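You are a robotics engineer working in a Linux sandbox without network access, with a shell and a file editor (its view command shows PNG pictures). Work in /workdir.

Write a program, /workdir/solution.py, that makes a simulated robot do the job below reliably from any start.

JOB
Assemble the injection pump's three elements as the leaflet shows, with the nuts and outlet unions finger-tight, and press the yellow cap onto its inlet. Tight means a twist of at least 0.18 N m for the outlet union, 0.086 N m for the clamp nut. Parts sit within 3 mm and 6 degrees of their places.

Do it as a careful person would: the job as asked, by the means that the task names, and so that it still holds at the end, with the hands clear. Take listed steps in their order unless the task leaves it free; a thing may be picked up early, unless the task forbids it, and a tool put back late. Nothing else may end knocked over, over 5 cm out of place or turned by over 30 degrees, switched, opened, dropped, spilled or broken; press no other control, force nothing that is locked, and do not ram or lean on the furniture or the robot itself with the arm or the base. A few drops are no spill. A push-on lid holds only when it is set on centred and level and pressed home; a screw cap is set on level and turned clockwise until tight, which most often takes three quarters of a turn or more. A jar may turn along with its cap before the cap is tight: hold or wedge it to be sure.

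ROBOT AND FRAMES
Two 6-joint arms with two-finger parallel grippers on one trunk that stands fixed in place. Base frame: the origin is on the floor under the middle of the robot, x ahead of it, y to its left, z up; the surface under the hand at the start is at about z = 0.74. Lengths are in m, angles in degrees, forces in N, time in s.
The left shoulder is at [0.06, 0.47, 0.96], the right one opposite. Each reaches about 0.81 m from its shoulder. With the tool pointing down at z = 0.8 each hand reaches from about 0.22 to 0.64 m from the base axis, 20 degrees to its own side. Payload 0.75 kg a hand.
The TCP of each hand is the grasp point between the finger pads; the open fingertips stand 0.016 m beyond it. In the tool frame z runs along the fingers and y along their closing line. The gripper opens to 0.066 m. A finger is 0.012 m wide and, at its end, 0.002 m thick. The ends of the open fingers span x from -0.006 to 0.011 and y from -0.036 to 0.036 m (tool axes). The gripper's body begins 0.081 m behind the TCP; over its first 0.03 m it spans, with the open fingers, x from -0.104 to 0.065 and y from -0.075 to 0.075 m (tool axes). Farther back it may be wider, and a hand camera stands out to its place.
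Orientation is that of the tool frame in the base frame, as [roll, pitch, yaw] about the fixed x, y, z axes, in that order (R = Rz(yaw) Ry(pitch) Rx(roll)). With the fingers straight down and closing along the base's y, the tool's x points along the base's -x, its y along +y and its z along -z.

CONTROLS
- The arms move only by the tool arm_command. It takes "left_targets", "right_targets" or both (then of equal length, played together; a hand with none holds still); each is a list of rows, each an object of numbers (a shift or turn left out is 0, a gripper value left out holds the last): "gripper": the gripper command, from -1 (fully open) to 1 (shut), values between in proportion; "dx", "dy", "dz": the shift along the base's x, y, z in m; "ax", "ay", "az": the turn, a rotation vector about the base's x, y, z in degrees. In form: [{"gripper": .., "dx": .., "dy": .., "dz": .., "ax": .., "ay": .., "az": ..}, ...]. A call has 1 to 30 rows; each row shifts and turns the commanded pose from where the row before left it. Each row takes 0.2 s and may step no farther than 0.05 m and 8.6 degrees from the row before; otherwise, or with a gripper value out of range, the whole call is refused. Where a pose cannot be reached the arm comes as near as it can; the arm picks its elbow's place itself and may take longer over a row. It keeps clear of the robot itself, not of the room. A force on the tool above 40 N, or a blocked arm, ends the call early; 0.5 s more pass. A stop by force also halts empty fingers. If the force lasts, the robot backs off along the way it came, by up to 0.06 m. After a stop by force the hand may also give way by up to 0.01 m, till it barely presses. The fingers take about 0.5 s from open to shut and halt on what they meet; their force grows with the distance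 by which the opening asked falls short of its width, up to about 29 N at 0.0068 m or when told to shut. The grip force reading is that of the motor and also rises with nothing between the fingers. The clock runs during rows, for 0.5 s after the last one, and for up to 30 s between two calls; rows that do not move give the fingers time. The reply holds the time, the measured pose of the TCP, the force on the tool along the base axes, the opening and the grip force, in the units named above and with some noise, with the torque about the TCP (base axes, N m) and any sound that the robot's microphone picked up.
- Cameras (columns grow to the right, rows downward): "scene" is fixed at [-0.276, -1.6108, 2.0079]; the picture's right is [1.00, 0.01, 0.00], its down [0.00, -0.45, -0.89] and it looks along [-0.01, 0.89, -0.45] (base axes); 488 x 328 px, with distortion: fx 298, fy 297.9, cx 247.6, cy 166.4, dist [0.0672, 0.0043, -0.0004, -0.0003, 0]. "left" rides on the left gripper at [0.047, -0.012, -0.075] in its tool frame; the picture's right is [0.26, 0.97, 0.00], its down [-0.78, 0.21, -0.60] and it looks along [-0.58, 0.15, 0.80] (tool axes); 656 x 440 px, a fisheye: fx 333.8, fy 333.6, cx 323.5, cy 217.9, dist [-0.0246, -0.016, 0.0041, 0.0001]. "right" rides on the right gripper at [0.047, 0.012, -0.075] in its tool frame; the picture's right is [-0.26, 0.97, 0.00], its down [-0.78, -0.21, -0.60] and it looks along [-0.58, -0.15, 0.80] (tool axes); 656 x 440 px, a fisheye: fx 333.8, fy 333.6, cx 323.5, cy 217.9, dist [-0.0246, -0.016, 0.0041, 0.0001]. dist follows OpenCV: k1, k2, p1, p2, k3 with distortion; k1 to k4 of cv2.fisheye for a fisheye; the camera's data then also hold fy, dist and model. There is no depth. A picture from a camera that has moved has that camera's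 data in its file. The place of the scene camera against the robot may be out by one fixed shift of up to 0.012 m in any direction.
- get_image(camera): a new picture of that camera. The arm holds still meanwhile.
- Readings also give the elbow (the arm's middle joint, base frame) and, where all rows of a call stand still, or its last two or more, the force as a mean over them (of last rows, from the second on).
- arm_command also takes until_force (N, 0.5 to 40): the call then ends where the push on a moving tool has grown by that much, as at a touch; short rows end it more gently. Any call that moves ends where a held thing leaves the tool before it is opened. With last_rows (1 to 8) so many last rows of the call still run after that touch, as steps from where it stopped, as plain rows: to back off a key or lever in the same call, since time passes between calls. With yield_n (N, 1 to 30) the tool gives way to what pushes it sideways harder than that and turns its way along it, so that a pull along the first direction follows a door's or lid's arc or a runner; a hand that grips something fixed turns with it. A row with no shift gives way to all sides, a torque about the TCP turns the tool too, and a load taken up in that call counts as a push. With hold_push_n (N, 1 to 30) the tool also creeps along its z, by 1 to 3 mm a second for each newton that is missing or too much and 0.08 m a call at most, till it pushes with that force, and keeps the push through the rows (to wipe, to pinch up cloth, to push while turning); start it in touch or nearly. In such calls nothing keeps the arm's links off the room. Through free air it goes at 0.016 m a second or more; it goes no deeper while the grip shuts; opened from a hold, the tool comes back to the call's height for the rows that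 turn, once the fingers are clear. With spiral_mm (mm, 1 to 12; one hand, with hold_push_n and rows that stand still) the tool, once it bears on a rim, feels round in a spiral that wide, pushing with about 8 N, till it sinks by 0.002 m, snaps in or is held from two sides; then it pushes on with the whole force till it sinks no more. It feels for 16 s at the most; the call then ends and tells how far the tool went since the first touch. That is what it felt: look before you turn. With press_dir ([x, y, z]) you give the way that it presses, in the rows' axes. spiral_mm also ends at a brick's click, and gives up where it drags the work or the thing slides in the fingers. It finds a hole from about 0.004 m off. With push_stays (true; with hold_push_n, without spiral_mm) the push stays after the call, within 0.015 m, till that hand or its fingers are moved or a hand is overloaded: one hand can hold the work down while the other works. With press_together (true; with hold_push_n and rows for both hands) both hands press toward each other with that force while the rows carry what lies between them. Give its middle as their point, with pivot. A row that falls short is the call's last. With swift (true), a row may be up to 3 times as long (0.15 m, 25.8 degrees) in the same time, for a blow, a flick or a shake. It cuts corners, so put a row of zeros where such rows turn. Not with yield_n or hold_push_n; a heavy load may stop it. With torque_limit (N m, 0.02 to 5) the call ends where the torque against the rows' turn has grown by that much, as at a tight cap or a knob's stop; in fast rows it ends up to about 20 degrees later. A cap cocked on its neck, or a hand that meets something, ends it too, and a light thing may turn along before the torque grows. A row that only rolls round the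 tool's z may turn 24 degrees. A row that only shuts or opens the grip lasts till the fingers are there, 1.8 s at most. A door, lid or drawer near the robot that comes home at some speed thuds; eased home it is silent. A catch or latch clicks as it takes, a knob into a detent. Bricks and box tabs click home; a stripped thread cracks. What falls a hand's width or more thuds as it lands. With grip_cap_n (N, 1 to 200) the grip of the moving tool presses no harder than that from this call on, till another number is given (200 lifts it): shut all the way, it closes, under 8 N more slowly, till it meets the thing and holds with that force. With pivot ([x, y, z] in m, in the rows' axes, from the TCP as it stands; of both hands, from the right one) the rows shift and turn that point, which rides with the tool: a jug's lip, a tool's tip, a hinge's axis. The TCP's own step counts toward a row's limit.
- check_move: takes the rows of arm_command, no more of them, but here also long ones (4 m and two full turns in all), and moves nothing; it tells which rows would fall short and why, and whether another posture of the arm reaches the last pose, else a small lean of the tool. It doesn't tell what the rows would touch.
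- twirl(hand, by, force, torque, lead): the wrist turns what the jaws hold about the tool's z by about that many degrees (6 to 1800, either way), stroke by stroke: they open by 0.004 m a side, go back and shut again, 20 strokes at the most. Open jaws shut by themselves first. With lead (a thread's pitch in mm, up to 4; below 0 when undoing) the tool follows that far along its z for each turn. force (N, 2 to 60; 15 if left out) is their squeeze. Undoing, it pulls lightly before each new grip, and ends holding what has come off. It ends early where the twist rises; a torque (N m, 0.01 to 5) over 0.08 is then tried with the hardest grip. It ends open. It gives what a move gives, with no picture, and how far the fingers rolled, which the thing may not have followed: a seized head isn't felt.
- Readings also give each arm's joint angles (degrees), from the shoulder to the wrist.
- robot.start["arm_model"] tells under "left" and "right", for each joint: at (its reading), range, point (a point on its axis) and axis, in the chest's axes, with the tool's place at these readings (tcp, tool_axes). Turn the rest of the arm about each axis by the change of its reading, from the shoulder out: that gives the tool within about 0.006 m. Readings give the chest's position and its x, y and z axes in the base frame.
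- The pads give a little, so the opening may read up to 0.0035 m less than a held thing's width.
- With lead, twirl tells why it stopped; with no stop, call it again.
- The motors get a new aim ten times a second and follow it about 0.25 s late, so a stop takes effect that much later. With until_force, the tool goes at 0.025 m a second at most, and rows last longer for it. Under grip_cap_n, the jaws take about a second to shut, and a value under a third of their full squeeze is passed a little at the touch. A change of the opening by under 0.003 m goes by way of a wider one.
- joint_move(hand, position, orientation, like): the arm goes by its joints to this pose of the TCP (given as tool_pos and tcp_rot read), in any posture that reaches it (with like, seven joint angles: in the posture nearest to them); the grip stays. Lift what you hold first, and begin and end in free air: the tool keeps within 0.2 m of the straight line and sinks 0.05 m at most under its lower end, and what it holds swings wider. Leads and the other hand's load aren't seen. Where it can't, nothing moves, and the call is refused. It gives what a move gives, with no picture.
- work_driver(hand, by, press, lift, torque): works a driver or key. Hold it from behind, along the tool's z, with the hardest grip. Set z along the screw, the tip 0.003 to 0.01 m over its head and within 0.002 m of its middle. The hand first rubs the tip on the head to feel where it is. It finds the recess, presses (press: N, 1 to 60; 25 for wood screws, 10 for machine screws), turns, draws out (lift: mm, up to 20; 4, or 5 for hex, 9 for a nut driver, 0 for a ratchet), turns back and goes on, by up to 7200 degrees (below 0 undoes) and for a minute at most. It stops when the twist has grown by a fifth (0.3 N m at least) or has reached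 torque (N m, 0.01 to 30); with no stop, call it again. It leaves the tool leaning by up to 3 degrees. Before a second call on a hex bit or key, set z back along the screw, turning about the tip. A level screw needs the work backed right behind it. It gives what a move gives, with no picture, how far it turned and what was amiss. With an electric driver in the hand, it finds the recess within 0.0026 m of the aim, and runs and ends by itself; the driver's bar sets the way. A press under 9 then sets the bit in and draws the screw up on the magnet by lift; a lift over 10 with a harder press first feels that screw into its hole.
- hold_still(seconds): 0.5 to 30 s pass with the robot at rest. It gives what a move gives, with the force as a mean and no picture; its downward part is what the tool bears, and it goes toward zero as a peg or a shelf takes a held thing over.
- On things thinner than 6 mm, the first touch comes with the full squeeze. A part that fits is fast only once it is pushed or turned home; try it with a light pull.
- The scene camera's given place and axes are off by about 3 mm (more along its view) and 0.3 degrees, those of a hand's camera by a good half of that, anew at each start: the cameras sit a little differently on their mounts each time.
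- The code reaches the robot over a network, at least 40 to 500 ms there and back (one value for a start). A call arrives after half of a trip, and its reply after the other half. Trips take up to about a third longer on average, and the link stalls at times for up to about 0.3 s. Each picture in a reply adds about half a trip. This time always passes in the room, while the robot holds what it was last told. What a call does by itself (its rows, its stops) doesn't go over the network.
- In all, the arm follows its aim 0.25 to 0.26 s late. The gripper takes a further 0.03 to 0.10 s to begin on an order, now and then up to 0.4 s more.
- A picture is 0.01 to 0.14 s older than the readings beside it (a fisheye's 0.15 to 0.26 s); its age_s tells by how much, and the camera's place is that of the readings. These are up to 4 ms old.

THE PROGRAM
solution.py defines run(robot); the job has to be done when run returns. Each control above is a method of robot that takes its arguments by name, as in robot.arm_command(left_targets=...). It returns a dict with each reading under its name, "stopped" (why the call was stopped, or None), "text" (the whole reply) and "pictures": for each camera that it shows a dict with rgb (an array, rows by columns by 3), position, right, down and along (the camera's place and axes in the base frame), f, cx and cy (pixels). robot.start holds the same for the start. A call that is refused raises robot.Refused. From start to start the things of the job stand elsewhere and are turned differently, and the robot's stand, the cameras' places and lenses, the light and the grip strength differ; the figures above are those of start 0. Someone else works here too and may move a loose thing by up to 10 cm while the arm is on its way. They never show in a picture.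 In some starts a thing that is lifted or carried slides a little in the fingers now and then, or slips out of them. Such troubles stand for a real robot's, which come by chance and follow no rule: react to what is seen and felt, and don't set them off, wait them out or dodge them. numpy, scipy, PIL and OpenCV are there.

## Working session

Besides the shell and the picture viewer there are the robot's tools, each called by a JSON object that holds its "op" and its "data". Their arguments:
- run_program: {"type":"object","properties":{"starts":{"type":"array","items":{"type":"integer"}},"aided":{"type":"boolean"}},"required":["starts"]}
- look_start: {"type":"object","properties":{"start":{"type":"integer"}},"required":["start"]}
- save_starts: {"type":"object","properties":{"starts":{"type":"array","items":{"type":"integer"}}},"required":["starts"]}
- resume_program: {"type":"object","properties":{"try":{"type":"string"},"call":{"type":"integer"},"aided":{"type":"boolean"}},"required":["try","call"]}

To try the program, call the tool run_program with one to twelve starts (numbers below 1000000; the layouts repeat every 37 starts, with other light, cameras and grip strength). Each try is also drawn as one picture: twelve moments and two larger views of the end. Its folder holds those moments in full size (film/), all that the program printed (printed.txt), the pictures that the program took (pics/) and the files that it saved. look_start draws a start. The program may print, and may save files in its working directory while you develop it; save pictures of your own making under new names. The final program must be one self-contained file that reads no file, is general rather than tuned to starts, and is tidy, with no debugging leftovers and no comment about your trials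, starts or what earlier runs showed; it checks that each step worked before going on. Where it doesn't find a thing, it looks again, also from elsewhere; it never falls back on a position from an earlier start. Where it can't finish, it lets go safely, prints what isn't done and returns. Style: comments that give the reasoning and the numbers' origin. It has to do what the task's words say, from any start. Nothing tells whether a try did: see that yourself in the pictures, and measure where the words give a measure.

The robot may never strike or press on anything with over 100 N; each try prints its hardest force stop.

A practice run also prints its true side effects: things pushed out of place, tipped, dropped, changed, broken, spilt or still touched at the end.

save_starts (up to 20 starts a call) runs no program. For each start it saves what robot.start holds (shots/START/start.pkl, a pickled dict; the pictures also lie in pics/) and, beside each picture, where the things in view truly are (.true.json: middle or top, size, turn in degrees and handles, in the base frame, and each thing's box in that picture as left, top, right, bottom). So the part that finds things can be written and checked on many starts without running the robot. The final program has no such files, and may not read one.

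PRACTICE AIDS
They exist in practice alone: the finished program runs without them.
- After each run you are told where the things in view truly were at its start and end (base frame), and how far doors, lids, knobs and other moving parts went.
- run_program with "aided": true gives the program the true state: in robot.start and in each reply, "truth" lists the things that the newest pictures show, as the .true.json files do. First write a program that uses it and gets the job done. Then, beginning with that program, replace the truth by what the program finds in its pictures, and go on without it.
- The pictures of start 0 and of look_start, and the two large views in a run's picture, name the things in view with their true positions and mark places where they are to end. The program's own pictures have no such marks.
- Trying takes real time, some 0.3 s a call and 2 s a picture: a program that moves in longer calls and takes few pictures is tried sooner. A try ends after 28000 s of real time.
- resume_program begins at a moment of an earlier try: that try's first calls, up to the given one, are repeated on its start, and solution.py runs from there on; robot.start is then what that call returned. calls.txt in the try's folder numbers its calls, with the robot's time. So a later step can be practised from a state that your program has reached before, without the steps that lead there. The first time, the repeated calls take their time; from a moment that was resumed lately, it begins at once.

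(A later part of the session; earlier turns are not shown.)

```bash
cd /workdir; cat src/70_job.py dev/harness.py
```

```text
# ---------------------------------------------------------------- the job

# The leaflet's order. The middle union goes first, while its neighbours are not yet in the way.
PLACES = ([Place(BARREL, 0, y, -36, entry=36, stop=0) for y in ELEMENTS]
          + [Place(PLATE, 0, 0, 7, entry=23, stop=7)]
          + [Place(NUT, 0, y, 13, entry=16, stop=7.6, pitch=1.25, twist=0.086) for y in STUDS]
          + [Place(SEAT, 0, y, 11, entry=13, stop=5) for y in ELEMENTS]
          + [Place(VALVE, 0, y, 19, entry=14, stop=2) for y in ELEMENTS]
          + [Place(SPRING, 0, y, 40, entry=6, stop=0) for y in ELEMENTS[::-1]]
          + [Place(UNION, 0, y, 17, entry=41, stop=6, pitch=1.5, twist=0.18) for y in (0, -50, 50)]
          + [Place(CAP, *INLET, -15, entry=13, stop=5)])


class Job(Hands):
    def __init__(self, robot):
        super().__init__(robot)
        self.begun = None       # the plan by which a part may have been left at the present place

    def bring(self, place):
        """Pick up a part for a place with an arm that can put it there. Gives the plan followed."""
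        for _ in range(6):
            if self.missing() != self.unfound or not any(part.kind is place.kind for part in self.loose):
                self.hunt()
            parts = [part for part in self.loose if part.kind is place.kind]
            if not parts:
                raise Trouble('no %s was found' % place.kind.name)
            plan = self.plan_fitting(parts, place)
            note('plan', plan.merit)
            # With less than about 2 mm of room, it is worth moving the part or a neighbour first.
            shift = self.detour(parts, place, plan) if plan.merit < 2 else None
            if shift:
                self.set_down(shift.arm, self.fetch(shift).goal)
            elif plan.arm:
                return self.fetch(plan)
            else:
                break
        raise Trouble('no %s can be gripped' % place.kind.name)

    def detour(self, parts, place, plan):
        """A plan to make one of these parts handier, or else to clear a neighbour away. None if neither helps."""
        def distance(other):
            return min(np.linalg.norm(other.middle - part.middle) for part in parts)

        shift = best(map(self.plan_shift, parts))
        if shift.arm and (not plan.arm or shift.merit > max(plan.merit, 0)):
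            return shift
        for other in sorted((other for other in self.loose if other not in parts), key=distance)[:3]:
            self.loose.remove(other)
            without = best([self.plan_fitting(parts, place), *map(self.plan_shift, parts)])
            self.loose.append(other)
            shift = self.plan_shift(other) if without.merit > plan.merit + 2 else best([])
            if shift.merit > max(plan.merit, 0):
                return shift

    def insert(self, plan, place):
        """Lower the held part to its stop."""
        def tool(height):
            return lifted(home, height) @ inverse(arm.held.pose)

        arm, turned = plan.arm, spun(yaw_of(inverse(self.pump) @ plan.goal))
        home = self.pump @ place.pose @ turned
        self.focus = home[:3, 3]
        self.carry(arm, tool(place.entry + 30 * MM))
        for again in range(3):
            arm.glide(tool(place.entry + 8 * MM), 7 * MM)
            home = self.gauge(arm, place, both=again) @ place.pose @ turned
            lowest = tool(place.stop)
            if self.clearance([lowest], arm.width) < -4 * MM or not comfortable(arm.joints_for(lowest), 5 * DEG):
                raise Trouble('the %s sits badly in the jaws' % place.kind.name)
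            self.begun, arm.heard = plan._replace(goal=home), ''
            if self.sink(arm, place, home):
                return
        raise Trouble('the %s does not go in' % place.kind.name)

    def fasten(self, plan, place):
        """Fasten the part that is held at its stop, and let go. Tells whether it is fast."""
        arm, fast = plan.arm, True
        if place.pitch:
            # Half a stroke with a light push starts the thread.
            start = lifted(plan.goal, place.stop - 3 * MM)
            arm.follow(arm.path_for(start @ spun(-share * STROKE / 2) @ inverse(arm.held.pose) for share in eased(8)))
            arm.held = None
            fast = self.run_down(plan, place, place.stop - place.pitch / 12, STROKE / 2)
        for force in (4, 8, 12, 16) if place.kind is CAP else ():
            if 'snap' not in arm.heard:
                arm.press(force)
                note('pressed', force, arm.heard)
        self.let_go(arm)
        return arm.heard.rfind('snap') > arm.heard.rfind('pop') if place.kind is CAP else fast

    def sightings(self, arm, place):
        """What is seen at a place: first from where the hand has let go, then from farther off."""
        if place.kind is not PLATE:
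            yield self.locate(arm.look(), place)
        for swing in (-15, 15):
            yield self.locate(self.peer(arm, place, swing * DEG), place)

    def settle(self, plan, place, fast):
        """See that the part at a place is home. One on its thread is turned on; any other is loose again."""
        arm, kind = self.use(plan.arm.hand), place.kind
        for _ in range(3):
            seen = None
            for sighting in self.sightings(arm, place):
                seen = seen if sighting is None else sighting
                if sighting is not None and (not fast or np.linalg.norm(gap(seen, place.pose)[:3]) < 2.8 * MM):
                    break
            if seen is None:
                break
            height = seen[2, 3] - place.pose[2, 3]
            if fast and np.linalg.norm(gap(seen, place.pose)[:3]) < 2.8 * MM:
                self.record(place, Part(kind, place.pose @ spun(yaw_of(seen) * (not kind.keyed))))
                return
            if not place.pitch or height > place.stop + 3 * MM:
                self.loose.append(Part(kind, self.pump @ pose(seen[:3, 3], rot_z(yaw_of(seen)))))
                break
            height, first = np.clip(height, 0, place.stop), wrap(yaw_of(inverse(plan.goal) @ self.pump @ seen), STROKE)
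            tool = lifted(plan.goal, height) @ plan.grip
            self.travel(arm, backed(tool, STAND_OFF), kind.width + SPARE)
            arm.glide(tool, 7 * MM)
            fast = self.run_down(plan, place, height - 1 * MM, first)       # the height seen may be 1 mm out
            self.let_go(arm)
        else:
            raise Trouble('the %s does not come tight' % kind.name)
        self.begun = None
        raise Trouble('the %s is not in its place' % kind.name)

    def attempt(self, place):
        fast = not place.pitch and place.kind is not CAP
        if not (self.begun and place.kind in self.missing()):
            self.begun = None
            self.insert(self.bring(place), place)
            fast = self.fasten(self.begun, place)
        self.settle(self.begun, place, fast)

    def withdraw(self, arm):
        """Get a hand away from whatever it was at, with its part if it still has that."""
        held, arm.held = arm.held, None
        if held:
            arm.jaws(0)
        if held and arm.width > EMPTY:
            arm.held = held
        else:
            self.focus = apply(arm.tool, PAD) if held else self.focus
            arm.jaws(arm.opening or min(arm.width + SPARE, FULL_OPENING))
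        away = lifted(arm.tool, 50 * MM) if arm.held else backed(arm.tool, 40 * MM)
        if comfortable(arm.joints_for(away), 8 * DEG) and away[2, 3] < TABLE + 0.3:
            arm.glide(away, 4 * MM)
        if arm.held:
            self.in_hand(arm, arm.look())

    def clear_hands(self):
        """After trouble: withdraw, and put down what is still held."""
        for arm in self.arms.values():
            if not arm.parked:
                self.withdraw(arm)
        for arm in self.arms.values():
            if arm.held:
                part, grip = arm.held, inverse(arm.held.pose)
                goal = max(self.rests(part, True, heading_of(grip)),       # upright if the grip allows
                           key=lambda goal: self.rate(arm, part, goal @ grip, arm.width) + 10 * goal[2, 2])
                self.set_down(self.use(arm.hand), goal)

    def mount(self, place):
        """Try a place up to ten times, but not beyond the same trouble three times in a row."""
        self.begun, troubles = None, []
        while len(troubles) < 10 and troubles[-3:] != troubles[-1:] * 3 or not troubles:
            try:
                if troubles:
                    self.clear_hands()
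                return self.attempt(place)
            except Trouble as trouble:
                troubles.append(str(trouble))
                print('%s: %s' % (place.name, trouble))
                note_trouble(self)
        raise Trouble('the %s could not be fitted' % place.name)

    def retire(self):
        """Put down what is held and take both hands away."""
        for _ in range(3):
            try:
                self.clear_hands()
                for arm in self.arms.values():
                    self.park(arm)
                return
            except Trouble as trouble:
                print('Clearing the hands: %s' % trouble)


def run(robot):
    job = Job(robot)
    try:
        job.survey()
        for place in PLACES:
            job.mount(place)
    except Trouble as trouble:
        print('Stopped: %s. Not done: %s.' % (trouble, ', '.join(place.name for place in PLACES if place not in job.built)))
    job.retire()
import sys; sys.path[:0]=['/workdir','/workdir/dev']
import pickle,time,io,os,json,traceback
import lib
from lib import *
np.set_printoptions(precision=2,suppress=True,linewidth=170)
U6=np.repeat([1000,1/DEG],3)
TRUE_PUMP=np.array([0.565,0.030,0.863])
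class Tap:
    """logs every call; pictures go to separate files"""
    cur=None
    def __init__(s,robot,n=0):
        s._r=robot; s.start=robot.start; s.Refused=robot.Refused; s.log=[]; s.t0=time.time(); s.state=robot.start; s.n=n; s.truth={}; s.wait=0; s.pics=0; Tap.cur=s
    def __getattr__(s,name):
        f=getattr(s._r,name)
        def g(**k):
            t=time.time()
            try: r=f(**k)
            except s.Refused as e: s.n+=1; note('REFUSED',name,str(e)[:200]); raise
            s.n+=1; s.wait+=time.time()-t
            if 'left_tool_pos' in r: s.state=r
            if name=='get_image': s.last=r; s.pics+=1
            if r.get('heard') or r.get('stopped') or any('reach' in a for a in r): note('!!',name,r.get('heard'),r.get('stopped'),[a for a in r if 'reach' in a])
            s.log.append((s.n,name,{a:(b if not a.endswith('targets') else np.array([list(x.values()) for x in b],np.float32)) for a,b in k.items()},{a:b for a,b in r.items() if a not in('pictures','text') or (a=='text' and r.get('stopped'))},time.time()-t)); return r
        return g
    def save(s): pickle.dump(s.log,open('log.pkl','wb')); print('wall %.0f (robot %.0f) cpu %.0f calls %d pics %d'%(time.time()-s.t0,s.wait,time.process_time(),s.n,s.pics))
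KN={k.name:k for k in KINDS}
def pid(o):
    if isinstance(o,View) and hasattr(o,'n'): return 'view:%s:%d'%(getattr(o,'run',os.path.basename(os.getcwd())),o.n)
    if isinstance(o,Tap): return 'robot'
    if isinstance(o,Kind): return 'kind:'+o.name
    if isinstance(o,Place): return 'plac:%d'%PLACES.index(o)
class P(pickle.Pickler): persistent_id=staticmethod(pid)
def dump(o,f):
    with open(f,'wb') as h: P(h).dump(o)
def undump(f,robot=None):
    u=pickle.Unpickler(open(f,'rb')); u.persistent_load=lambda p: robot if p=='robot' else firstview(p) if p[:4]=='view' else KN[p[5:]] if p[:4]=='kind' else PLACES[int(p[5:])] if p[:4]=='plac' else KN[p[5:]].holder; return u.load()
def firstview(p):
    _,run,n=p.split(':'); v=loadview(run,int(n)); v.run=run; v.stale=True; return v
def refresh(B):
    for v in B.first_views:
        a=B.arms[v.hand]; v.camera=a.tool_at(v.q,a.errors)@a.mount
def checkpoint(job,name,R): dump((R.n,job),'ck_%s.pkl'%name); note('== ck',name,'call',R.n,'t',R.state.get('t'),'wall',int(time.time()-R.t0))
def resume(robot,name=None):
    """finds the newest checkpoint of this start whose readings match robot.start"""
    import glob
    if not robot.start.get('t'): return Tap(robot),None,None
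    st=os.getcwd().split('_')[-1]; best=None
    for f in sorted(glob.glob('/workdir/runs/*_%s/ck_%s.pkl'%(st,name or '*')),key=os.path.getmtime,reverse=True)[:300]:
        R=Tap(robot)
        try: n,job=undump(f,R)
        except Exception as e: continue
        rep=max((a.reply for a in job.arms.values()),key=lambda r:r['t'])
        d=max(np.abs(np.array(rep[h+'_tool_pos'])-robot.start[h+'_tool_pos']).max() for h in HANDS)*1000+abs(rep['t']-robot.start['t'])/max(10,0.03*rep['t'])
        if best is None or d<best[0]-0.3: best=(d,f,R,n,job)
    if best is None or best[0]>8: raise SystemExit('no checkpoint for t=%s %s'%(robot.start['t'],best and best[:2]))
    d,f,R,n,job=best; R.n=n; Tap.cur=R; print('resumed from',f[14:],'%.1f'%d)
    job.__class__=Job; refresh(job)
    class Z: start=pickle.load(open('/workdir/shots/0/start.pkl','rb'))
    for k,v in Job(Z).__dict__.items(): job.__dict__.setdefault(k,v)
    for a in job.arms.values():
        for k,v in Arm(Z,a.hand).__dict__.items(): a.__dict__.setdefault(k,v)
        a.read(robot.start); a.aim=None; a.trim=np.zeros(6)
    return R,job,os.path.basename(f)[3:-4]
_look=Arm.look
def look(self):
    v=_look(self); R=self.robot
    if isinstance(R,Tap):
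        v.n=R.n; v.truth=R.last.get('truth'); J=getattr(Tap,'job',None)
        os.makedirs('v',exist_ok=True); dump(dict(hand=self.hand,picture=v.picture,camera=v.camera,clear=np.packbits(v.clear),q=v.q,tool=self.tool,width=self.width,held=self.held,truth=v.truth,mount=self.mount,
            world=J and (J.pump,J.loose,list(J.built.values()),J.layout)),'v/%04d.pkl'%R.n)
    return v
Arm.look=look
def loadview(run,n):
    import glob
    d=undump(glob.glob(f'/workdir/runs/{run}*/v/%04d.pkl'%n if '_' not in run else f'/workdir/runs/{run}/v/%04d.pkl'%n)[0]); v=View(d['picture'],d['camera']); v.clear=np.unpackbits(d['clear']).reshape(440,656)
    for k in ('hand','q','tool','width','held','truth','mount','world'): setattr(v,k,d.get(k))
    v.n=n; return v
def viewlist(run):
    import glob
    return sorted(int(os.path.basename(f)[:4]) for f in glob.glob(f'/workdir/runs/{run}*/v/*.pkl' if '_' not in run else f'/workdir/runs/{run}/v/*.pkl'))
def truth(v,name):
    T=v.reply.get('truth') if isinstance(v,Arm) else [t for w in v for t in w.truth or []] if isinstance(v,list) else getattr(v,'truth',None)
    return [(t['centre'],t['yaw'],t.get('tilt'),t['foot_top_z']) for t in (T or []) if name.split()[-1] in t['name'].split()[-1]]
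def fmt(x): return ('%.2f'%x if abs(x)>0.07 or x==0 else '%.4f'%x) if isinstance(x,float) else '['+' '.join('%.1f'%y for y in x.round(1)+0)+']' if isinstance(x,np.ndarray) else str(x)
OUT=[None]
def note(*w):
    line='%s '%(Tap.cur.n if Tap.cur else '')+' '.join(map(fmt,w))
    if OUT[0]: OUT[0].write(line+'\n'); OUT[0].flush()
    else: print(line)
def Truth(v,kind,placed,B):
    """true centre minus that of this pose (mm, pump axes); true yaw, tilt; true foot height over the pump's top"""
    T=truth(v,kind.name)
    if not T: return 'T-'
    q=apply(inverse(B.pump),apply(placed,kind.height/2*UP))+TRUE_PUMP
    t=min(T,key=lambda t:np.linalg.norm(np.array(t[0])-q)); d=(np.array(t[0])-q)*1000
    return 'T%s y%d t%s z%d'%(fmt(d),t[1],t[2],round((t[3][0]-TRUE_PUMP[2])*1000)) if np.linalg.norm(d)<130 else 'T--'
def note_trouble(B):
    note('TROUBLE',traceback.format_exc().strip().split('\n')[-1][:200],[l.split(' in ')[-1] for l in traceback.format_exc().split('\n') if 'File' in l])
    if Tap.cur: checkpoint(B,'trouble%d'%Tap.cur.n,Tap.cur)
    if Tap.quick and 'was found' in traceback.format_exc().strip().split('\n')[-1]: raise RuntimeError('given up')
lib.note=note; lib.U6=U6; lib.Truth=Truth; lib.note_trouble=note_trouble
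def full(robot,only=None,drops={},noscrew=(),limit=9e9):
    """the whole job, going on after failures"""
    OUT[0]=open('notes.txt','w'); R,B,name=resume(robot); failed=[]
    try:
        if B is None:
            Tap.job=B=Job(R); B.todo=list(range(len(PLACES))); B.survey(); note('missing',[k.name for k in B.missing()]); checkpoint(B,'survey',R)
        Tap.job=B
        if not hasattr(B,'todo'): B.todo=list(range(len(B.built),len(PLACES)))
        if name and name.startswith('trouble'): B.clear_hands()
        while B.todo:
            k=B.todo[0]; place=PLACES[k]
            if (only is None or k in only) and not any(f.kind is PLATE and place.kind is NUT or np.allclose(f.pose[:2,3],place.pose[:2,3]) and f.kind is not PLATE and place.kind is not PLATE for f in failed):
                note('-----',place.name); Tap.drop=drops.get(k); Tap.noscrew=k in noscrew
                try: B.mount(place)
                except Exception as e:
                    print('FAILED',place.name,repr(e)[:150]); note('FAILED',traceback.format_exc()); failed.append(place)
                    if not any(p.kind is place.kind for p in B.loose): place.kind.count-=1
                    try: B.clear_hands()
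                    except Exception as e: note('FAILED to clear',repr(e))
                    if len(failed)>3: break
                if time.time()-R.t0>limit: break
            B.todo.pop(0); checkpoint(B,'p%02d'%k,R)
        B.retire()
        print('built',len(B.built))
    finally: R.save()
_search=Bench.search
def search(self,*a,**k):
    import fcntl
    with open('/tmp/search%d.lock'%(os.getpid()%3),'w') as f:
        fcntl.flock(f,fcntl.LOCK_EX); return _search(self,*a,**k)
Bench.search=search

# practice drops, and leaving threads out
Tap.quick=False; Tap.drop=None; Tap.noscrew=False; Tap.armed=False
_insert=Job.insert; _follow=Arm.follow; _fasten=Job.fasten; _settle=Job.settle
def insert(self,plan,place):
    Tap.armed=Tap.drop is not None
    return _insert(self,plan,place)
def follow(self,path):
    if Tap.armed and self.held and len(path)>6 and Tap.drop>1: Tap.drop-=1
    elif Tap.armed and self.held and len(path)>6:
        cut=max(1,int(len(path)*Tap.drop)); Tap.drop=None; Tap.armed=False; held=self.held; aims=self.aims_for(path[:cut+2]); self.held=None
        try: self.play(aims,[0]*(cut-1)+[min(self.width+12*MM,FULL_OPENING)]*(len(aims)-cut+1))
        finally: self.held=held; note('DROP',held.kind.name,apply(self.tool,PAD)/MM)
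        raise Trouble('practice drop')
    return _follow(self,path)
def fasten(self,plan,place):
    if Tap.noscrew: self.let_go(plan.arm); return True
    return _fasten(self,plan,place)
def settle(self,plan,place,fast):
    if Tap.noscrew: return self.record(place,Part(place.kind,lifted(place.pose,place.stop)))
    return _settle(self,plan,place,fast)
Job.insert=insert; Arm.follow=follow; Job.fasten=fasten; Job.settle=settle
```

```bash
cd /workdir; for s in 13 14 16 17 19 38 39 41 42; do echo "=== $s"; grep -E "TROUBLE|DROP|FAILED|found|^[0-9]+ fetch|down|-----" runs/040_start$s/notes.txt | cut -c1-190; done
```

```text
=== 13
73 ----- barrel at y = -50 mm
74 fetch left barrel 9.65 45.00 -39.74 0.0118 0.0066
86 DROP barrel [452.4 -19.6 907.1]
86 TROUBLE lib.Trouble: practice drop ['mount', 'attempt', 'insert', 'insert', 'carry', 'travel', 'follow']
102 found barrel 0.92 [362.9 21.8 755.2]
103 fetch left barrel 9.81 45.00 -49.74 0.0174 0.0066
136 ----- barrel at y = 0 mm
136 fetch left barrel 11.03 35.00 -39.74 0.0073 0.0066
173 TROUBLE lib.Trouble: the hand has met something ['mount', 'attempt', 'insert', 'insert', 'sink', 'hone']
183 down [0.2 -0.4 0.6 -0.2 -0.3 -0.2]
186 fetch left barrel 11.56 35.00 -39.74 0.00 0.0066
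219 ----- barrel at y = 50 mm
219 fetch left barrel 6.80 55.00 -89.74 81.23 0.0066
230 DROP barrel [374.4 43.7 800.5]
230 TROUBLE lib.Trouble: practice drop ['mount', 'attempt', 'insert', 'insert', 'carry', 'travel', 'follow']
246 found barrel 0.78 [363.5 22.3 755.7]
247 fetch left barrel 6.80 55.00 -89.74 81.53 0.0066
256 TROUBLE lib.Trouble: the barrel slipped out ['mount', 'attempt', 'bring', 'fetch', 'glide', 'follow', 'follow', 'play', 'order', 'check_hold']
273 found barrel 0.71 [372.7 38.6 755.1]
274 fetch left barrel 4.50 55.00 -99.74 83.72 0.0066
293 TROUBLE lib.Trouble: the hand has met something ['mount', 'attempt', 'insert', 'insert', 'sink', 'hone']
304 down [0.7 -1.0 0.8 -0.6 -0.2 -0.3]
307 fetch left barrel 11.20 25.00 -49.74 0.00 0.0066
338 ----- outlet union at y = 0 mm
339 fetch right outlet union 5.94 55.00 40.26 0.0632 0.0066
349 DROP outlet union [597.2 -335.8 854.5]
349 TROUBLE lib.Trouble: practice drop ['mount', 'attempt', 'insert', 'insert', 'carry', 'travel', 'glide', 'follow']
364 found outlet union 0.87 [596.3 -337.7 770.4]
364 fetch right outlet union 5.94 55.00 40.26 0.0551 0.0066
396 ----- outlet union at y = -50 mm
396 fetch right outlet union 9.83 40.00 40.26 0.0485 0.0066
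=== 14
73 ----- barrel at y = -50 mm
74 fetch left barrel 9.81 45.00 -40.14 0.0164 0.0412
107 ----- barrel at y = 0 mm
107 fetch left barrel 10.99 35.00 -40.14 0.0230 0.0412
118 DROP barrel [444.4 24.0 930.2]
118 TROUBLE lib.Trouble: practice drop ['mount', 'attempt', 'insert', 'insert', 'carry', 'travel', 'follow']
134 found barrel 0.72 [418.2 84.9 755.0]
135 fetch left barrel 10.87 35.00 -40.14 0.0267 0.0412
151 TROUBLE lib.Trouble: the hand has met something ['mount', 'attempt', 'insert', 'insert', 'sink', 'hone']
160 down [1.1 -0.5 1.8 -0.1 -0.2 0.1]
163 fetch left barrel 10.60 35.00 -50.14 0.00 0.0412
189 ----- barrel at y = 50 mm
189 fetch left barrel 8.18 45.00 -70.14 83.86 0.0412
226 ----- outlet union at y = 0 mm
227 fetch right outlet union 5.54 55.00 39.86 0.0360 0.0412
241 DROP outlet union [585.4 -327.1 824.4]
241 TROUBLE lib.Trouble: practice drop ['mount', 'attempt', 'insert', 'insert', 'carry', 'travel', 'glide', 'follow']
257 found outlet union 0.80 [584.7 -327.9 771.6]
257 fetch right outlet union 5.55 55.00 39.86 0.0097 0.0412
287 ----- outlet union at y = -50 mm
287 fetch right outlet union 9.20 40.00 39.86 0.0538 0.0412
298 DROP outlet union [567.3 -275.4 854.1]
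298 TROUBLE lib.Trouble: practice drop ['mount', 'attempt', 'insert', 'insert', 'carry', 'travel', 'glide', 'follow']
313 found outlet union 0.73 [588.1 -330.9 754.0]
313 fetch right outlet union 8.87 40.00 39.86 0.0363 0.0412
=== 16
73 ----- barrel at y = -50 mm
74 fetch left barrel 9.65 45.00 -60.12 0.0366 0.0239
81 TROUBLE lib.Trouble: the barrel slipped out ['mount', 'attempt', 'bring', 'fetch', 'glide', 'follow', 'follow', 'play', 'order', 'check_hold']
97 found barrel 1.02 [643.5 245.3 777.3]
97 fetch left barrel 9.77 45.00 -60.12 0.0315 0.0239
105 TROUBLE lib.Trouble: the barrel slipped out ['mount', 'attempt', 'bring', 'fetch', 'glide', 'follow', 'follow', 'play', 'order', 'check_hold']
121 found barrel 0.98 [644.2 245.8 777.0]
121 fetch left barrel 9.77 45.00 -60.12 0.0345 0.0239
150 ----- barrel at y = 0 mm
150 fetch left barrel 10.74 35.00 -40.12 0.0058 0.0239
160 DROP barrel [644.3 364.3 853.1]
160 TROUBLE lib.Trouble: practice drop ['mount', 'attempt', 'insert', 'insert', 'carry', 'travel', 'follow']
237 fetch left barrel 10.71 35.00 -40.12 0.0225 0.0239
242 TROUBLE lib.Trouble: the hand has met something ['mount', 'attempt', 'bring', 'fetch', 'hone']
244 fetch left barrel 10.64 35.00 -40.12 0.07 0.0239
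254 TROUBLE lib.Trouble: the barrel slipped out ['mount', 'attempt', 'insert', 'insert', 'carry', 'travel', 'follow', 'follow', 'play', 'order', 'check_hold']
271 found barrel 0.86 [422.3 -2.6 754.1]
297 found barrel 0.55 [700.5 403.4 756.5]
297 fetch right barrel -5.49 90.00 149.88 82.09 81.98
314 down [1.4 1.7 5.2 0.5 -0.4 -0.2]
331 found barrel 0.69 [357.4 24.8 754.6]
332 fetch left barrel 7.86 45.00 -80.12 82.71 0.0239
339 TROUBLE lib.Trouble: the hand has met something ['mount', 'attempt', 'bring', 'fetch', 'hone']
340 REFUSED joint_move it found no way there; nothing moved
342 fetch left barrel 7.79 45.00 -80.12 83.08 0.0239
349 TROUBLE lib.Trouble: the hand has met something ['mount', 'attempt', 'bring', 'fetch', 'hone']
350 REFUSED joint_move it found no way there; nothing moved
352 fetch left barrel 7.76 45.00 -80.12 83.07 0.0239
359 TROUBLE lib.Trouble: the hand has met something ['mount', 'attempt', 'bring', 'fetch', 'hone']
359 FAILED Traceback (most recent call last):
360 REFUSED joint_move it found no way there; nothing moved
362 ----- barrel at y = 50 mm
362 fetch left barrel 7.79 45.00 -80.12 83.24 0.0239
369 TROUBLE lib.Trouble: the hand has met something ['mount', 'attempt', 'bring', 'fetch', 'hone']
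370 REFUSED joint_move it found no way there; nothing moved
372 fetch left barrel 7.77 45.00 -80.12 83.29 0.0239
379 TROUBLE lib.Trouble: the hand has met something ['mount', 'attempt', 'bring', 'fetch', 'hone']
380 REFUSED joint_move it found no way there; nothing moved
382 fetch left barrel 7.83 45.00 -80.12 83.21 0.0239
389 TROUBLE lib.Trouble: the hand has met something ['mount', 'attempt', 'bring', 'fetch', 'hone']
389 FAILED Traceback (most recent call last):
390 REFUSED joint_move it found no way there; nothing moved
392 ----- outlet union at y = -50 mm
395 fetch right outlet union 9.84 40.00 39.88 0.0075 0.0239
406 DROP outlet union [443.1 -215.8 855.8]
406 TROUBLE lib.Trouble: practice drop ['mount', 'attempt', 'insert', 'insert', 'carry', 'travel', 'follow']
421 found outlet union 0.63 [436.4 -276.8 752.3]
421 fetch right outlet union 9.43 40.00 39.88 0.0167 0.0239
=== 17
73 ----- barrel at y = -50 mm
74 fetch left barrel 9.62 45.00 -50.32 0.0426 0.0329
86 DROP barrel [647.0 365.8 851.7]
86 TROUBLE lib.Trouble: practice drop ['mount', 'attempt', 'insert', 'insert', 'carry', 'travel', 'follow']
101 found barrel 0.95 [645.7 365.5 776.5]
101 fetch left barrel 9.61 45.00 -60.32 0.0145 0.0329
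129 ----- barrel at y = 0 mm
129 fetch left barrel 10.71 35.00 -40.32 0.0267 0.0329
162 ----- barrel at y = 50 mm
162 fetch left barrel 11.16 25.00 -40.32 0.0205 0.0329
173 DROP barrel [580.6 192.9 1054.3]
173 TROUBLE lib.Trouble: practice drop ['mount', 'attempt', 'insert', 'insert', 'carry', 'travel', 'follow']
187 found barrel 0.62 [723.7 149.8 755.4]
187 TROUBLE lib.Trouble: no barrel can be gripped ['mount', 'attempt', 'bring']
189 TROUBLE lib.Trouble: no barrel can be gripped ['mount', 'attempt', 'bring']
191 TROUBLE lib.Trouble: no barrel can be gripped ['mount', 'attempt', 'bring']
191 FAILED Traceback (most recent call last):
192 ----- outlet union at y = 0 mm
193 fetch right outlet union 6.03 55.00 49.68 0.0222 0.0329
209 TROUBLE lib.Trouble: the hand has met something ['mount', 'attempt', 'insert', 'insert', 'sink', 'hone']
211 DROP outlet union [560.3 32.5 960.8]
211 TROUBLE lib.Trouble: practice drop ['mount', 'clear_hands', 'withdraw', 'glide', 'follow']
214 ----- outlet union at y = -50 mm
214 fetch right outlet union 9.29 40.00 39.68 0.0215 0.0329
=== 19
73 ----- barrel at y = -50 mm
74 fetch left barrel 9.64 45.00 -59.87 0.0507 0.0326
86 DROP barrel [512.9 -24.3 982.1]
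86 TROUBLE lib.Trouble: practice drop ['mount', 'attempt', 'insert', 'insert', 'carry', 'travel', 'follow']
167 fetch left barrel 9.58 45.00 -49.87 0.0158 0.0326
196 ----- barrel at y = 0 mm
196 fetch left barrel 10.66 35.00 -39.87 0.0235 0.0326
225 ----- barrel at y = 50 mm
302 TROUBLE lib.Trouble: no barrel was found ['mount', 'attempt', 'bring']
302 FAILED Traceback (most recent call last):
    raise Trouble('no %s was found' % place.kind.name)
lib.Trouble: no barrel was found
    if Tap.quick and 'was found' in traceback.format_exc().strip().split('\n')[-1]: raise RuntimeError('given up')
304 ----- outlet union at y = 0 mm
305 fetch left outlet union 10.31 35.00 -39.87 0.0505 0.0326
308 TROUBLE lib.Trouble: the outlet union is no longer where it was ['mount', 'attempt', 'bring', 'fetch', 'inspect']
323 found outlet union 0.72 [367.4 -107.9 754.3]
323 fetch right outlet union 6.11 55.00 40.13 0.0281 0.0326
333 DROP outlet union [562.4 -188.2 822.5]
333 TROUBLE lib.Trouble: practice drop ['mount', 'attempt', 'insert', 'insert', 'carry', 'travel', 'glide', 'follow']
348 found outlet union 0.92 [562.8 -187.5 769.2]
348 fetch right outlet union 6.10 55.00 40.13 0.0197 0.0326
=== 38
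73 ----- barrel at y = -50 mm
74 fetch left barrel 10.01 45.00 -40.59 0.0229 0.0216
105 ----- barrel at y = 0 mm
105 fetch left barrel 10.83 35.00 -40.59 0.0273 0.0216
115 DROP barrel [549.0 110.8 1004.7]
115 TROUBLE lib.Trouble: practice drop ['mount', 'attempt', 'insert', 'insert', 'carry', 'travel', 'follow']
154 found barrel 0.61 [653.8 88.6 755.1]
155 fetch left barrel 10.99 35.00 -40.59 0.0147 0.0216
184 ----- barrel at y = 50 mm
184 TROUBLE lib.Trouble: no barrel can be gripped ['mount', 'attempt', 'bring']
186 TROUBLE lib.Trouble: no barrel can be gripped ['mount', 'attempt', 'bring']
188 TROUBLE lib.Trouble: no barrel can be gripped ['mount', 'attempt', 'bring']
188 FAILED Traceback (most recent call last):
189 ----- outlet union at y = 0 mm
190 fetch right outlet union 6.06 55.00 39.41 0.0622 0.0216
202 DROP outlet union [580.9 -199.2 901.2]
202 TROUBLE lib.Trouble: practice drop ['mount', 'attempt', 'insert', 'insert', 'carry', 'travel', 'travel', 'glide', 'follow']
217 found outlet union 0.98 [579.6 -200.4 769.6]
217 fetch right outlet union 6.13 55.00 39.41 0.10 0.0216
248 ----- outlet union at y = -50 mm
248 fetch right outlet union 9.86 40.00 39.41 0.0264 0.0216
256 TROUBLE lib.Trouble: the outlet union slipped out ['mount', 'attempt', 'bring', 'fetch', 'glide', 'follow', 'follow', 'play', 'order', 'check_hold']
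272 found outlet union 0.76 [547.8 -275.8 752.2]
272 fetch right outlet union 9.70 40.00 39.41 0.0133 0.0216
283 DROP outlet union [566.9 -333.9 818.5]
283 TROUBLE lib.Trouble: practice drop ['mount', 'attempt', 'insert', 'insert', 'carry', 'travel', 'glide', 'follow']
298 found outlet union 0.87 [566.7 -334.3 769.7]
298 fetch right outlet union 9.70 40.00 39.41 0.0332 0.0216
=== 39
73 ----- barrel at y = -50 mm
74 fetch left barrel 10.01 45.00 -40.08 0.0174 0.0114
85 DROP barrel [531.5 68.4 975.2]
85 TROUBLE lib.Trouble: practice drop ['mount', 'attempt', 'insert', 'insert', 'carry', 'travel', 'follow']
100 found barrel 0.68 [602.3 320.3 756.2]
100 fetch left barrel 9.80 45.00 -50.08 0.0259 0.0114
131 ----- barrel at y = 0 mm
131 fetch left barrel 10.99 35.00 -40.08 0.0139 0.0114
147 TROUBLE lib.Trouble: the hand has met something ['mount', 'attempt', 'insert', 'insert', 'sink', 'hone']
156 down [0.9 -0.3 0.2 -0.1 -0.3 -0.1]
159 fetch left barrel 10.39 35.00 -50.08 0.00 0.0114
187 ----- barrel at y = 50 mm
187 fetch left barrel 7.15 50.00 99.92 82.18 0.0114
204 down [-1.7 -0.7 -1.0 -0.2 -0.2 -0.4]
207 fetch left barrel 10.53 30.00 -50.08 0.00 0.0114
220 DROP barrel [445.9 75.3 926.4]
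220 TROUBLE lib.Trouble: practice drop ['mount', 'attempt', 'insert', 'insert', 'carry', 'travel', 'follow']
236 found barrel 0.74 [452.7 174.0 754.0]
237 fetch left barrel 8.54 40.00 -70.08 82.45 0.0114
266 ----- outlet union at y = 0 mm
266 fetch left outlet union 10.41 40.00 -40.08 0.0394 0.0114
276 DROP outlet union [449.5 -70.7 821.4]
276 TROUBLE lib.Trouble: practice drop ['mount', 'attempt', 'insert', 'insert', 'carry', 'travel', 'glide', 'follow']
292 found outlet union 0.82 [448.4 -71.7 768.8]
293 fetch left outlet union 10.13 40.00 -40.08 0.0164 0.0114
323 ----- outlet union at y = -50 mm
324 fetch right outlet union 9.59 45.00 39.92 0.0497 0.0114
=== 41
73 ----- barrel at y = -50 mm
74 fetch left barrel 9.99 45.00 -40.54 0.0301 0.0062
84 DROP barrel [644.4 301.5 935.6]
84 TROUBLE lib.Trouble: practice drop ['mount', 'attempt', 'insert', 'insert', 'carry', 'travel', 'follow']
99 found barrel 0.86 [778.6 392.2 754.7]
99 fetch left barrel 9.84 45.00 -50.54 0.0252 0.0062
150 ----- barrel at y = 0 mm
150 fetch left barrel 11.02 35.00 -40.54 0.0097 0.0062
180 ----- barrel at y = 50 mm
180 TROUBLE lib.Trouble: no barrel can be gripped ['mount', 'attempt', 'bring']
182 TROUBLE lib.Trouble: no barrel can be gripped ['mount', 'attempt', 'bring']
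184 TROUBLE lib.Trouble: no barrel can be gripped ['mount', 'attempt', 'bring']
184 FAILED Traceback (most recent call last):
185 ----- outlet union at y = 0 mm
186 fetch right outlet union 6.11 55.00 39.46 0.0416 0.0062
197 DROP outlet union [545.3 -332.9 820.8]
197 TROUBLE lib.Trouble: practice drop ['mount', 'attempt', 'insert', 'insert', 'carry', 'travel', 'glide', 'follow']
212 found outlet union 0.91 [545.3 -334.3 768.8]
212 fetch right outlet union 6.11 55.00 39.46 0.0587 0.0062
242 ----- outlet union at y = -50 mm
242 fetch right outlet union 9.57 40.00 39.46 0.0288 0.0062
=== 42
73 ----- barrel at y = -50 mm
74 fetch left barrel 9.98 45.00 -40.56 0.0278 0.0106
101 ----- barrel at y = 0 mm
101 fetch left barrel 10.82 35.00 -40.56 0.0292 0.0106
112 DROP barrel [656.8 298.8 856.5]
112 TROUBLE lib.Trouble: practice drop ['mount', 'attempt', 'insert', 'insert', 'carry', 'travel', 'follow']
127 found barrel 1.03 [654.9 297.0 776.1]
127 fetch left barrel 10.76 35.00 -40.56 0.0573 0.0106
158 ----- barrel at y = 50 mm
158 fetch left barrel 11.00 30.00 -50.56 0.0350 0.0106
185 ----- outlet union at y = 0 mm
185 fetch left outlet union 10.36 40.00 -40.56 0.0214 0.0106
195 DROP outlet union [449.0 -105.0 842.8]
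195 TROUBLE lib.Trouble: practice drop ['mount', 'attempt', 'insert', 'insert', 'carry', 'travel', 'glide', 'follow']
211 found outlet union 0.81 [449.0 -104.5 768.9]
212 fetch left outlet union 10.57 40.00 -40.56 0.0159 0.0106
232 TROUBLE lib.Trouble: the hand has met something ['mount', 'attempt', 'insert', 'insert', 'sink', 'hone']
242 down [0.6 -1.4 0.3 0.1 0.0 0.0]
245 fetch left outlet union 10.15 40.00 -40.56 0.00 0.0106
273 ----- outlet union at y = -50 mm
274 fetch right outlet union 9.71 40.00 39.44 0.0426 0.0106
286 DROP outlet union [572.8 -324.5 900.8]
286 TROUBLE lib.Trouble: practice drop ['mount', 'attempt', 'insert', 'insert', 'carry', 'travel', 'travel', 'glide', 'follow']
301 found outlet union 0.62 [514.9 -306.8 752.6]
301 fetch right outlet union 9.42 40.00 39.44 0.07 0.0106
```

```bash
cd /workdir; show(){ awk -v a=$2 -v b=$3 '$1>=a && $1<=b' runs/040_start$1/notes.txt | cut -c1-170; echo; }; show 13 150 173; show 13 280 293; show 14 140 151; show 39 136 147; show 17 198 209; show 42 218 232; show 16 237 242; show 16 332 342
```

```text
151 in hand [-0.3 0.1 -0.2 0.2 0.5 -0.4] 0.61 349 T[-0.1 0.5 0.0] y-90 t1 z6
151 pump [-0.1 0.0 0.5 0.0 0.1 0.1] 0.64 885
151 hone [2.3 -1.8 -1.5 -0.8 -0.9 0.5]
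152 hone [-0.7 0.0 -0.7 -0.1 -0.4 0.1]
153 hone [1.4 -1.2 1.0 -0.4 -0.9 0.0]
154 hone [1.5 -1.0 0.8 -0.5 -0.8 0.4]
156   at 26.00 [-0.1 0.5 27.4 0.1 0.1]
157   at 15.00 [0.4 0.6 15.2 0.2 0.0]
158   at 4.00 [0.5 0.4 6.9 0.2 -0.2]
159   at -2.00 [3.2 -1.2 6.4 -0.2 -1.0]
161   rubbed [2.9 -1.6 6.6 -0.4 -1.0]
163   rubbed [3.1 -1.7 6.7 -0.5 -1.0]
165   rubbed [3.2 -1.3 5.1 -0.3 -1.1]
168 in hand [0.1 0.5 -0.1 0.6 0.0 3.4] 0.59 366 T[0.7 -0.1 -0.5] y-86 t0 z6
168 pump [-0.2 0.1 0.5 0.0 0.1 0.1] 0.64 839
172 pump [0.2 -0.1 0.2 -0.1 0.0 0.0] 0.71 829
172 watched [0.1 0.0 0.0 -0.1 -0.2 0.3] 0.61 475
172 hone [0.4 -0.4 -1.9 -0.7 0.0 -3.4]
173 hone [-0.9 -1.8 4.0 -0.4 0.2 -0.2]
173 TROUBLE lib.Trouble: the hand has met something ['mount', 'attempt', 'insert', 'insert', 'sink', 'hone']
173 == ck trouble173 call 173 t 406.20 wall 805

280 hone [1.0 -0.6 -0.4 -0.5 0.1 0.2]
282 closed 29.20 [-0.5 0.3 0.8 0.4 -0.2 -0.3]
285 in hand [-0.1 -0.2 -1.8 1.8 1.3 0.7] 0.43 455 T[-0.3 0.8 0.8] y-50 t80 z-102
292 in hand [0.1 -0.3 0.0 -0.5 -0.2 1.2] 0.55 449 T[0.5 0.8 -0.2] y92 t1 z2
292 pump [-0.2 0.2 0.1 0.1 0.0 0.0] 0.56 237
292 hone [0.2 -4.3 0.9 -0.7 0.3 -1.0]
293 hone [1.2 -2.9 3.9 -0.6 -0.1 0.1]
293 TROUBLE lib.Trouble: the hand has met something ['mount', 'attempt', 'insert', 'insert', 'sink', 'hone']
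293 == ck trouble293 call 293 t 716.70 wall 1362

141 closed 28.90 [-0.3 0.5 0.9 0.2 0.3 -0.4]
144 in hand [1.4 -1.2 1.0 -1.5 -1.7 1.0] 0.70 354 T[1.8 -0.8 -0.1] y-89 t2 z-82
150 in hand [-0.2 0.0 -0.1 0.1 0.3 -0.4] 0.64 353 T[0.0 -0.9 -0.6] y-90 t0 z7
150 pump [1.7 -0.9 1.8 -0.2 -0.1 0.0] 0.53 878
150 hone [1.0 -2.0 -1.9 -0.3 -0.4 0.4]
151 hone [1.9 -1.2 4.2 -0.3 -0.8 0.1]
151 TROUBLE lib.Trouble: the hand has met something ['mount', 'attempt', 'insert', 'insert', 'sink', 'hone']
151 == ck trouble151 call 151 t 312.10 wall 683

137 closed 29.00 [-0.8 1.2 1.0 0.5 0.3 -0.3]
140 in hand [1.5 -1.0 0.1 -1.1 -1.5 3.7] 0.66 362 T[1.1 -1.4 -0.3] y-87 t1 z-81
146 in hand [-0.1 0.1 0.0 0.1 0.1 0.2] 0.60 362 T[0.3 -0.1 0.1] y-90 t0 z9
146 pump [0.3 0.3 -0.2 0.0 0.1 0.1] 0.70 732
146 hone [0.5 2.3 -5.1 0.1 0.2 0.3]
147 hone [0.9 -2.2 5.0 -1.0 -0.5 -0.3]
147 TROUBLE lib.Trouble: the hand has met something ['mount', 'attempt', 'insert', 'insert', 'sink', 'hone']
147 == ck trouble147 call 147 t 327.00 wall 625

198 hone [1.0 0.0 -0.9 0.0 0.0 -0.4]
200 closed 25.20 [-1.1 0.2 0.9 0.0 0.0 0.5]
203 in hand [0.0 -0.3 0.4 0.0 0.1 -0.5] 0.55 403 T[-2.2 0.1 -0.9] y-63 t0 z-83
208 in hand [0.0 0.0 0.0 0.1 -0.1 0.3] 0.63 405 T[0.7 -0.4 -1.1] y-69 t1 z67
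208 pump [-0.2 -0.4 0.1 0.0 0.0 0.0] 0.85 159
208 hone [-3.0 0.2 -6.0 0.0 0.8 -0.4]
209 hone [-1.4 -0.5 -4.7 -0.5 -0.2 0.0]
209 TROUBLE lib.Trouble: the hand has met something ['mount', 'attempt', 'insert', 'insert', 'sink', 'hone']
209 == ck trouble209 call 209 t 494.50 wall 901

219 closed 25.30 [0.4 -0.6 1.6 -0.3 0.2 -0.2]
222 in hand [0.3 0.0 1.1 0.0 -0.2 0.7] 0.56 387 T[-0.3 0.1 -0.3] y-93 t1 z-84
224 travel short of room -1.18
231 in hand [-0.1 -0.1 0.0 0.1 0.4 -0.2] 0.57 390 T[-0.3 -0.3 -1.6] y-101 t0 z65
231 pump [0.6 -0.1 1.2 -0.1 0.1 0.1] 0.62 593
231 hone [-0.5 0.6 -3.4 -0.2 -0.2 0.5]
232 hone [-1.3 1.2 -4.8 0.1 0.0 0.1]
232 TROUBLE lib.Trouble: the hand has met something ['mount', 'attempt', 'insert', 'insert', 'sink', 'hone']
232 == ck trouble232 call 232 t 519.40 wall 1002

237 fetch left barrel 10.71 35.00 -40.12 0.0225 0.0239
240 inspect [0.1 0.1 0.2 0.0 0.0 0.8] 0.66 221 T[-0.6 0.3 -1.2] y-90 t0 z-117
241 hone [0.5 3.1 -4.5 -0.2 0.3 0.5]
242 hone [-0.6 3.6 -4.2 -0.2 0.7 0.7]
242 TROUBLE lib.Trouble: the hand has met something ['mount', 'attempt', 'bring', 'fetch', 'hone']
242 == ck trouble242 call 242 t 556.50 wall 1227

332 fetch left barrel 7.86 45.00 -80.12 82.71 0.0239
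334 !! arm_command None None ['left hand out of reach, approached as far as the arm can']
336 inspect [1.9 1.5 0.0 -0.7 0.0 0.5] 0.55 266 T[-2.5 -0.6 0.6] y-89 t82 z-135
337 !! arm_command None None ['left hand out of reach, approached as far as the arm can']
337 hone [28.1 -22.1 -58.6 0.9 -0.4 -4.3]
339 !! arm_command None None ['left hand out of reach, approached as far as the arm can']
339 hone [28.2 -22.5 -58.4 0.8 -0.5 -4.4]
339 TROUBLE lib.Trouble: the hand has met something ['mount', 'attempt', 'bring', 'fetch', 'hone']
339 == ck trouble339 call 339 t 818.00 wall 1588
340 REFUSED joint_move it found no way there; nothing moved
342 !! arm_command None None ['left hand out of reach, approached as far as the arm can']
342 plan 7.79
342 fetch left barrel 7.79 45.00 -80.12 83.08 0.0239
```

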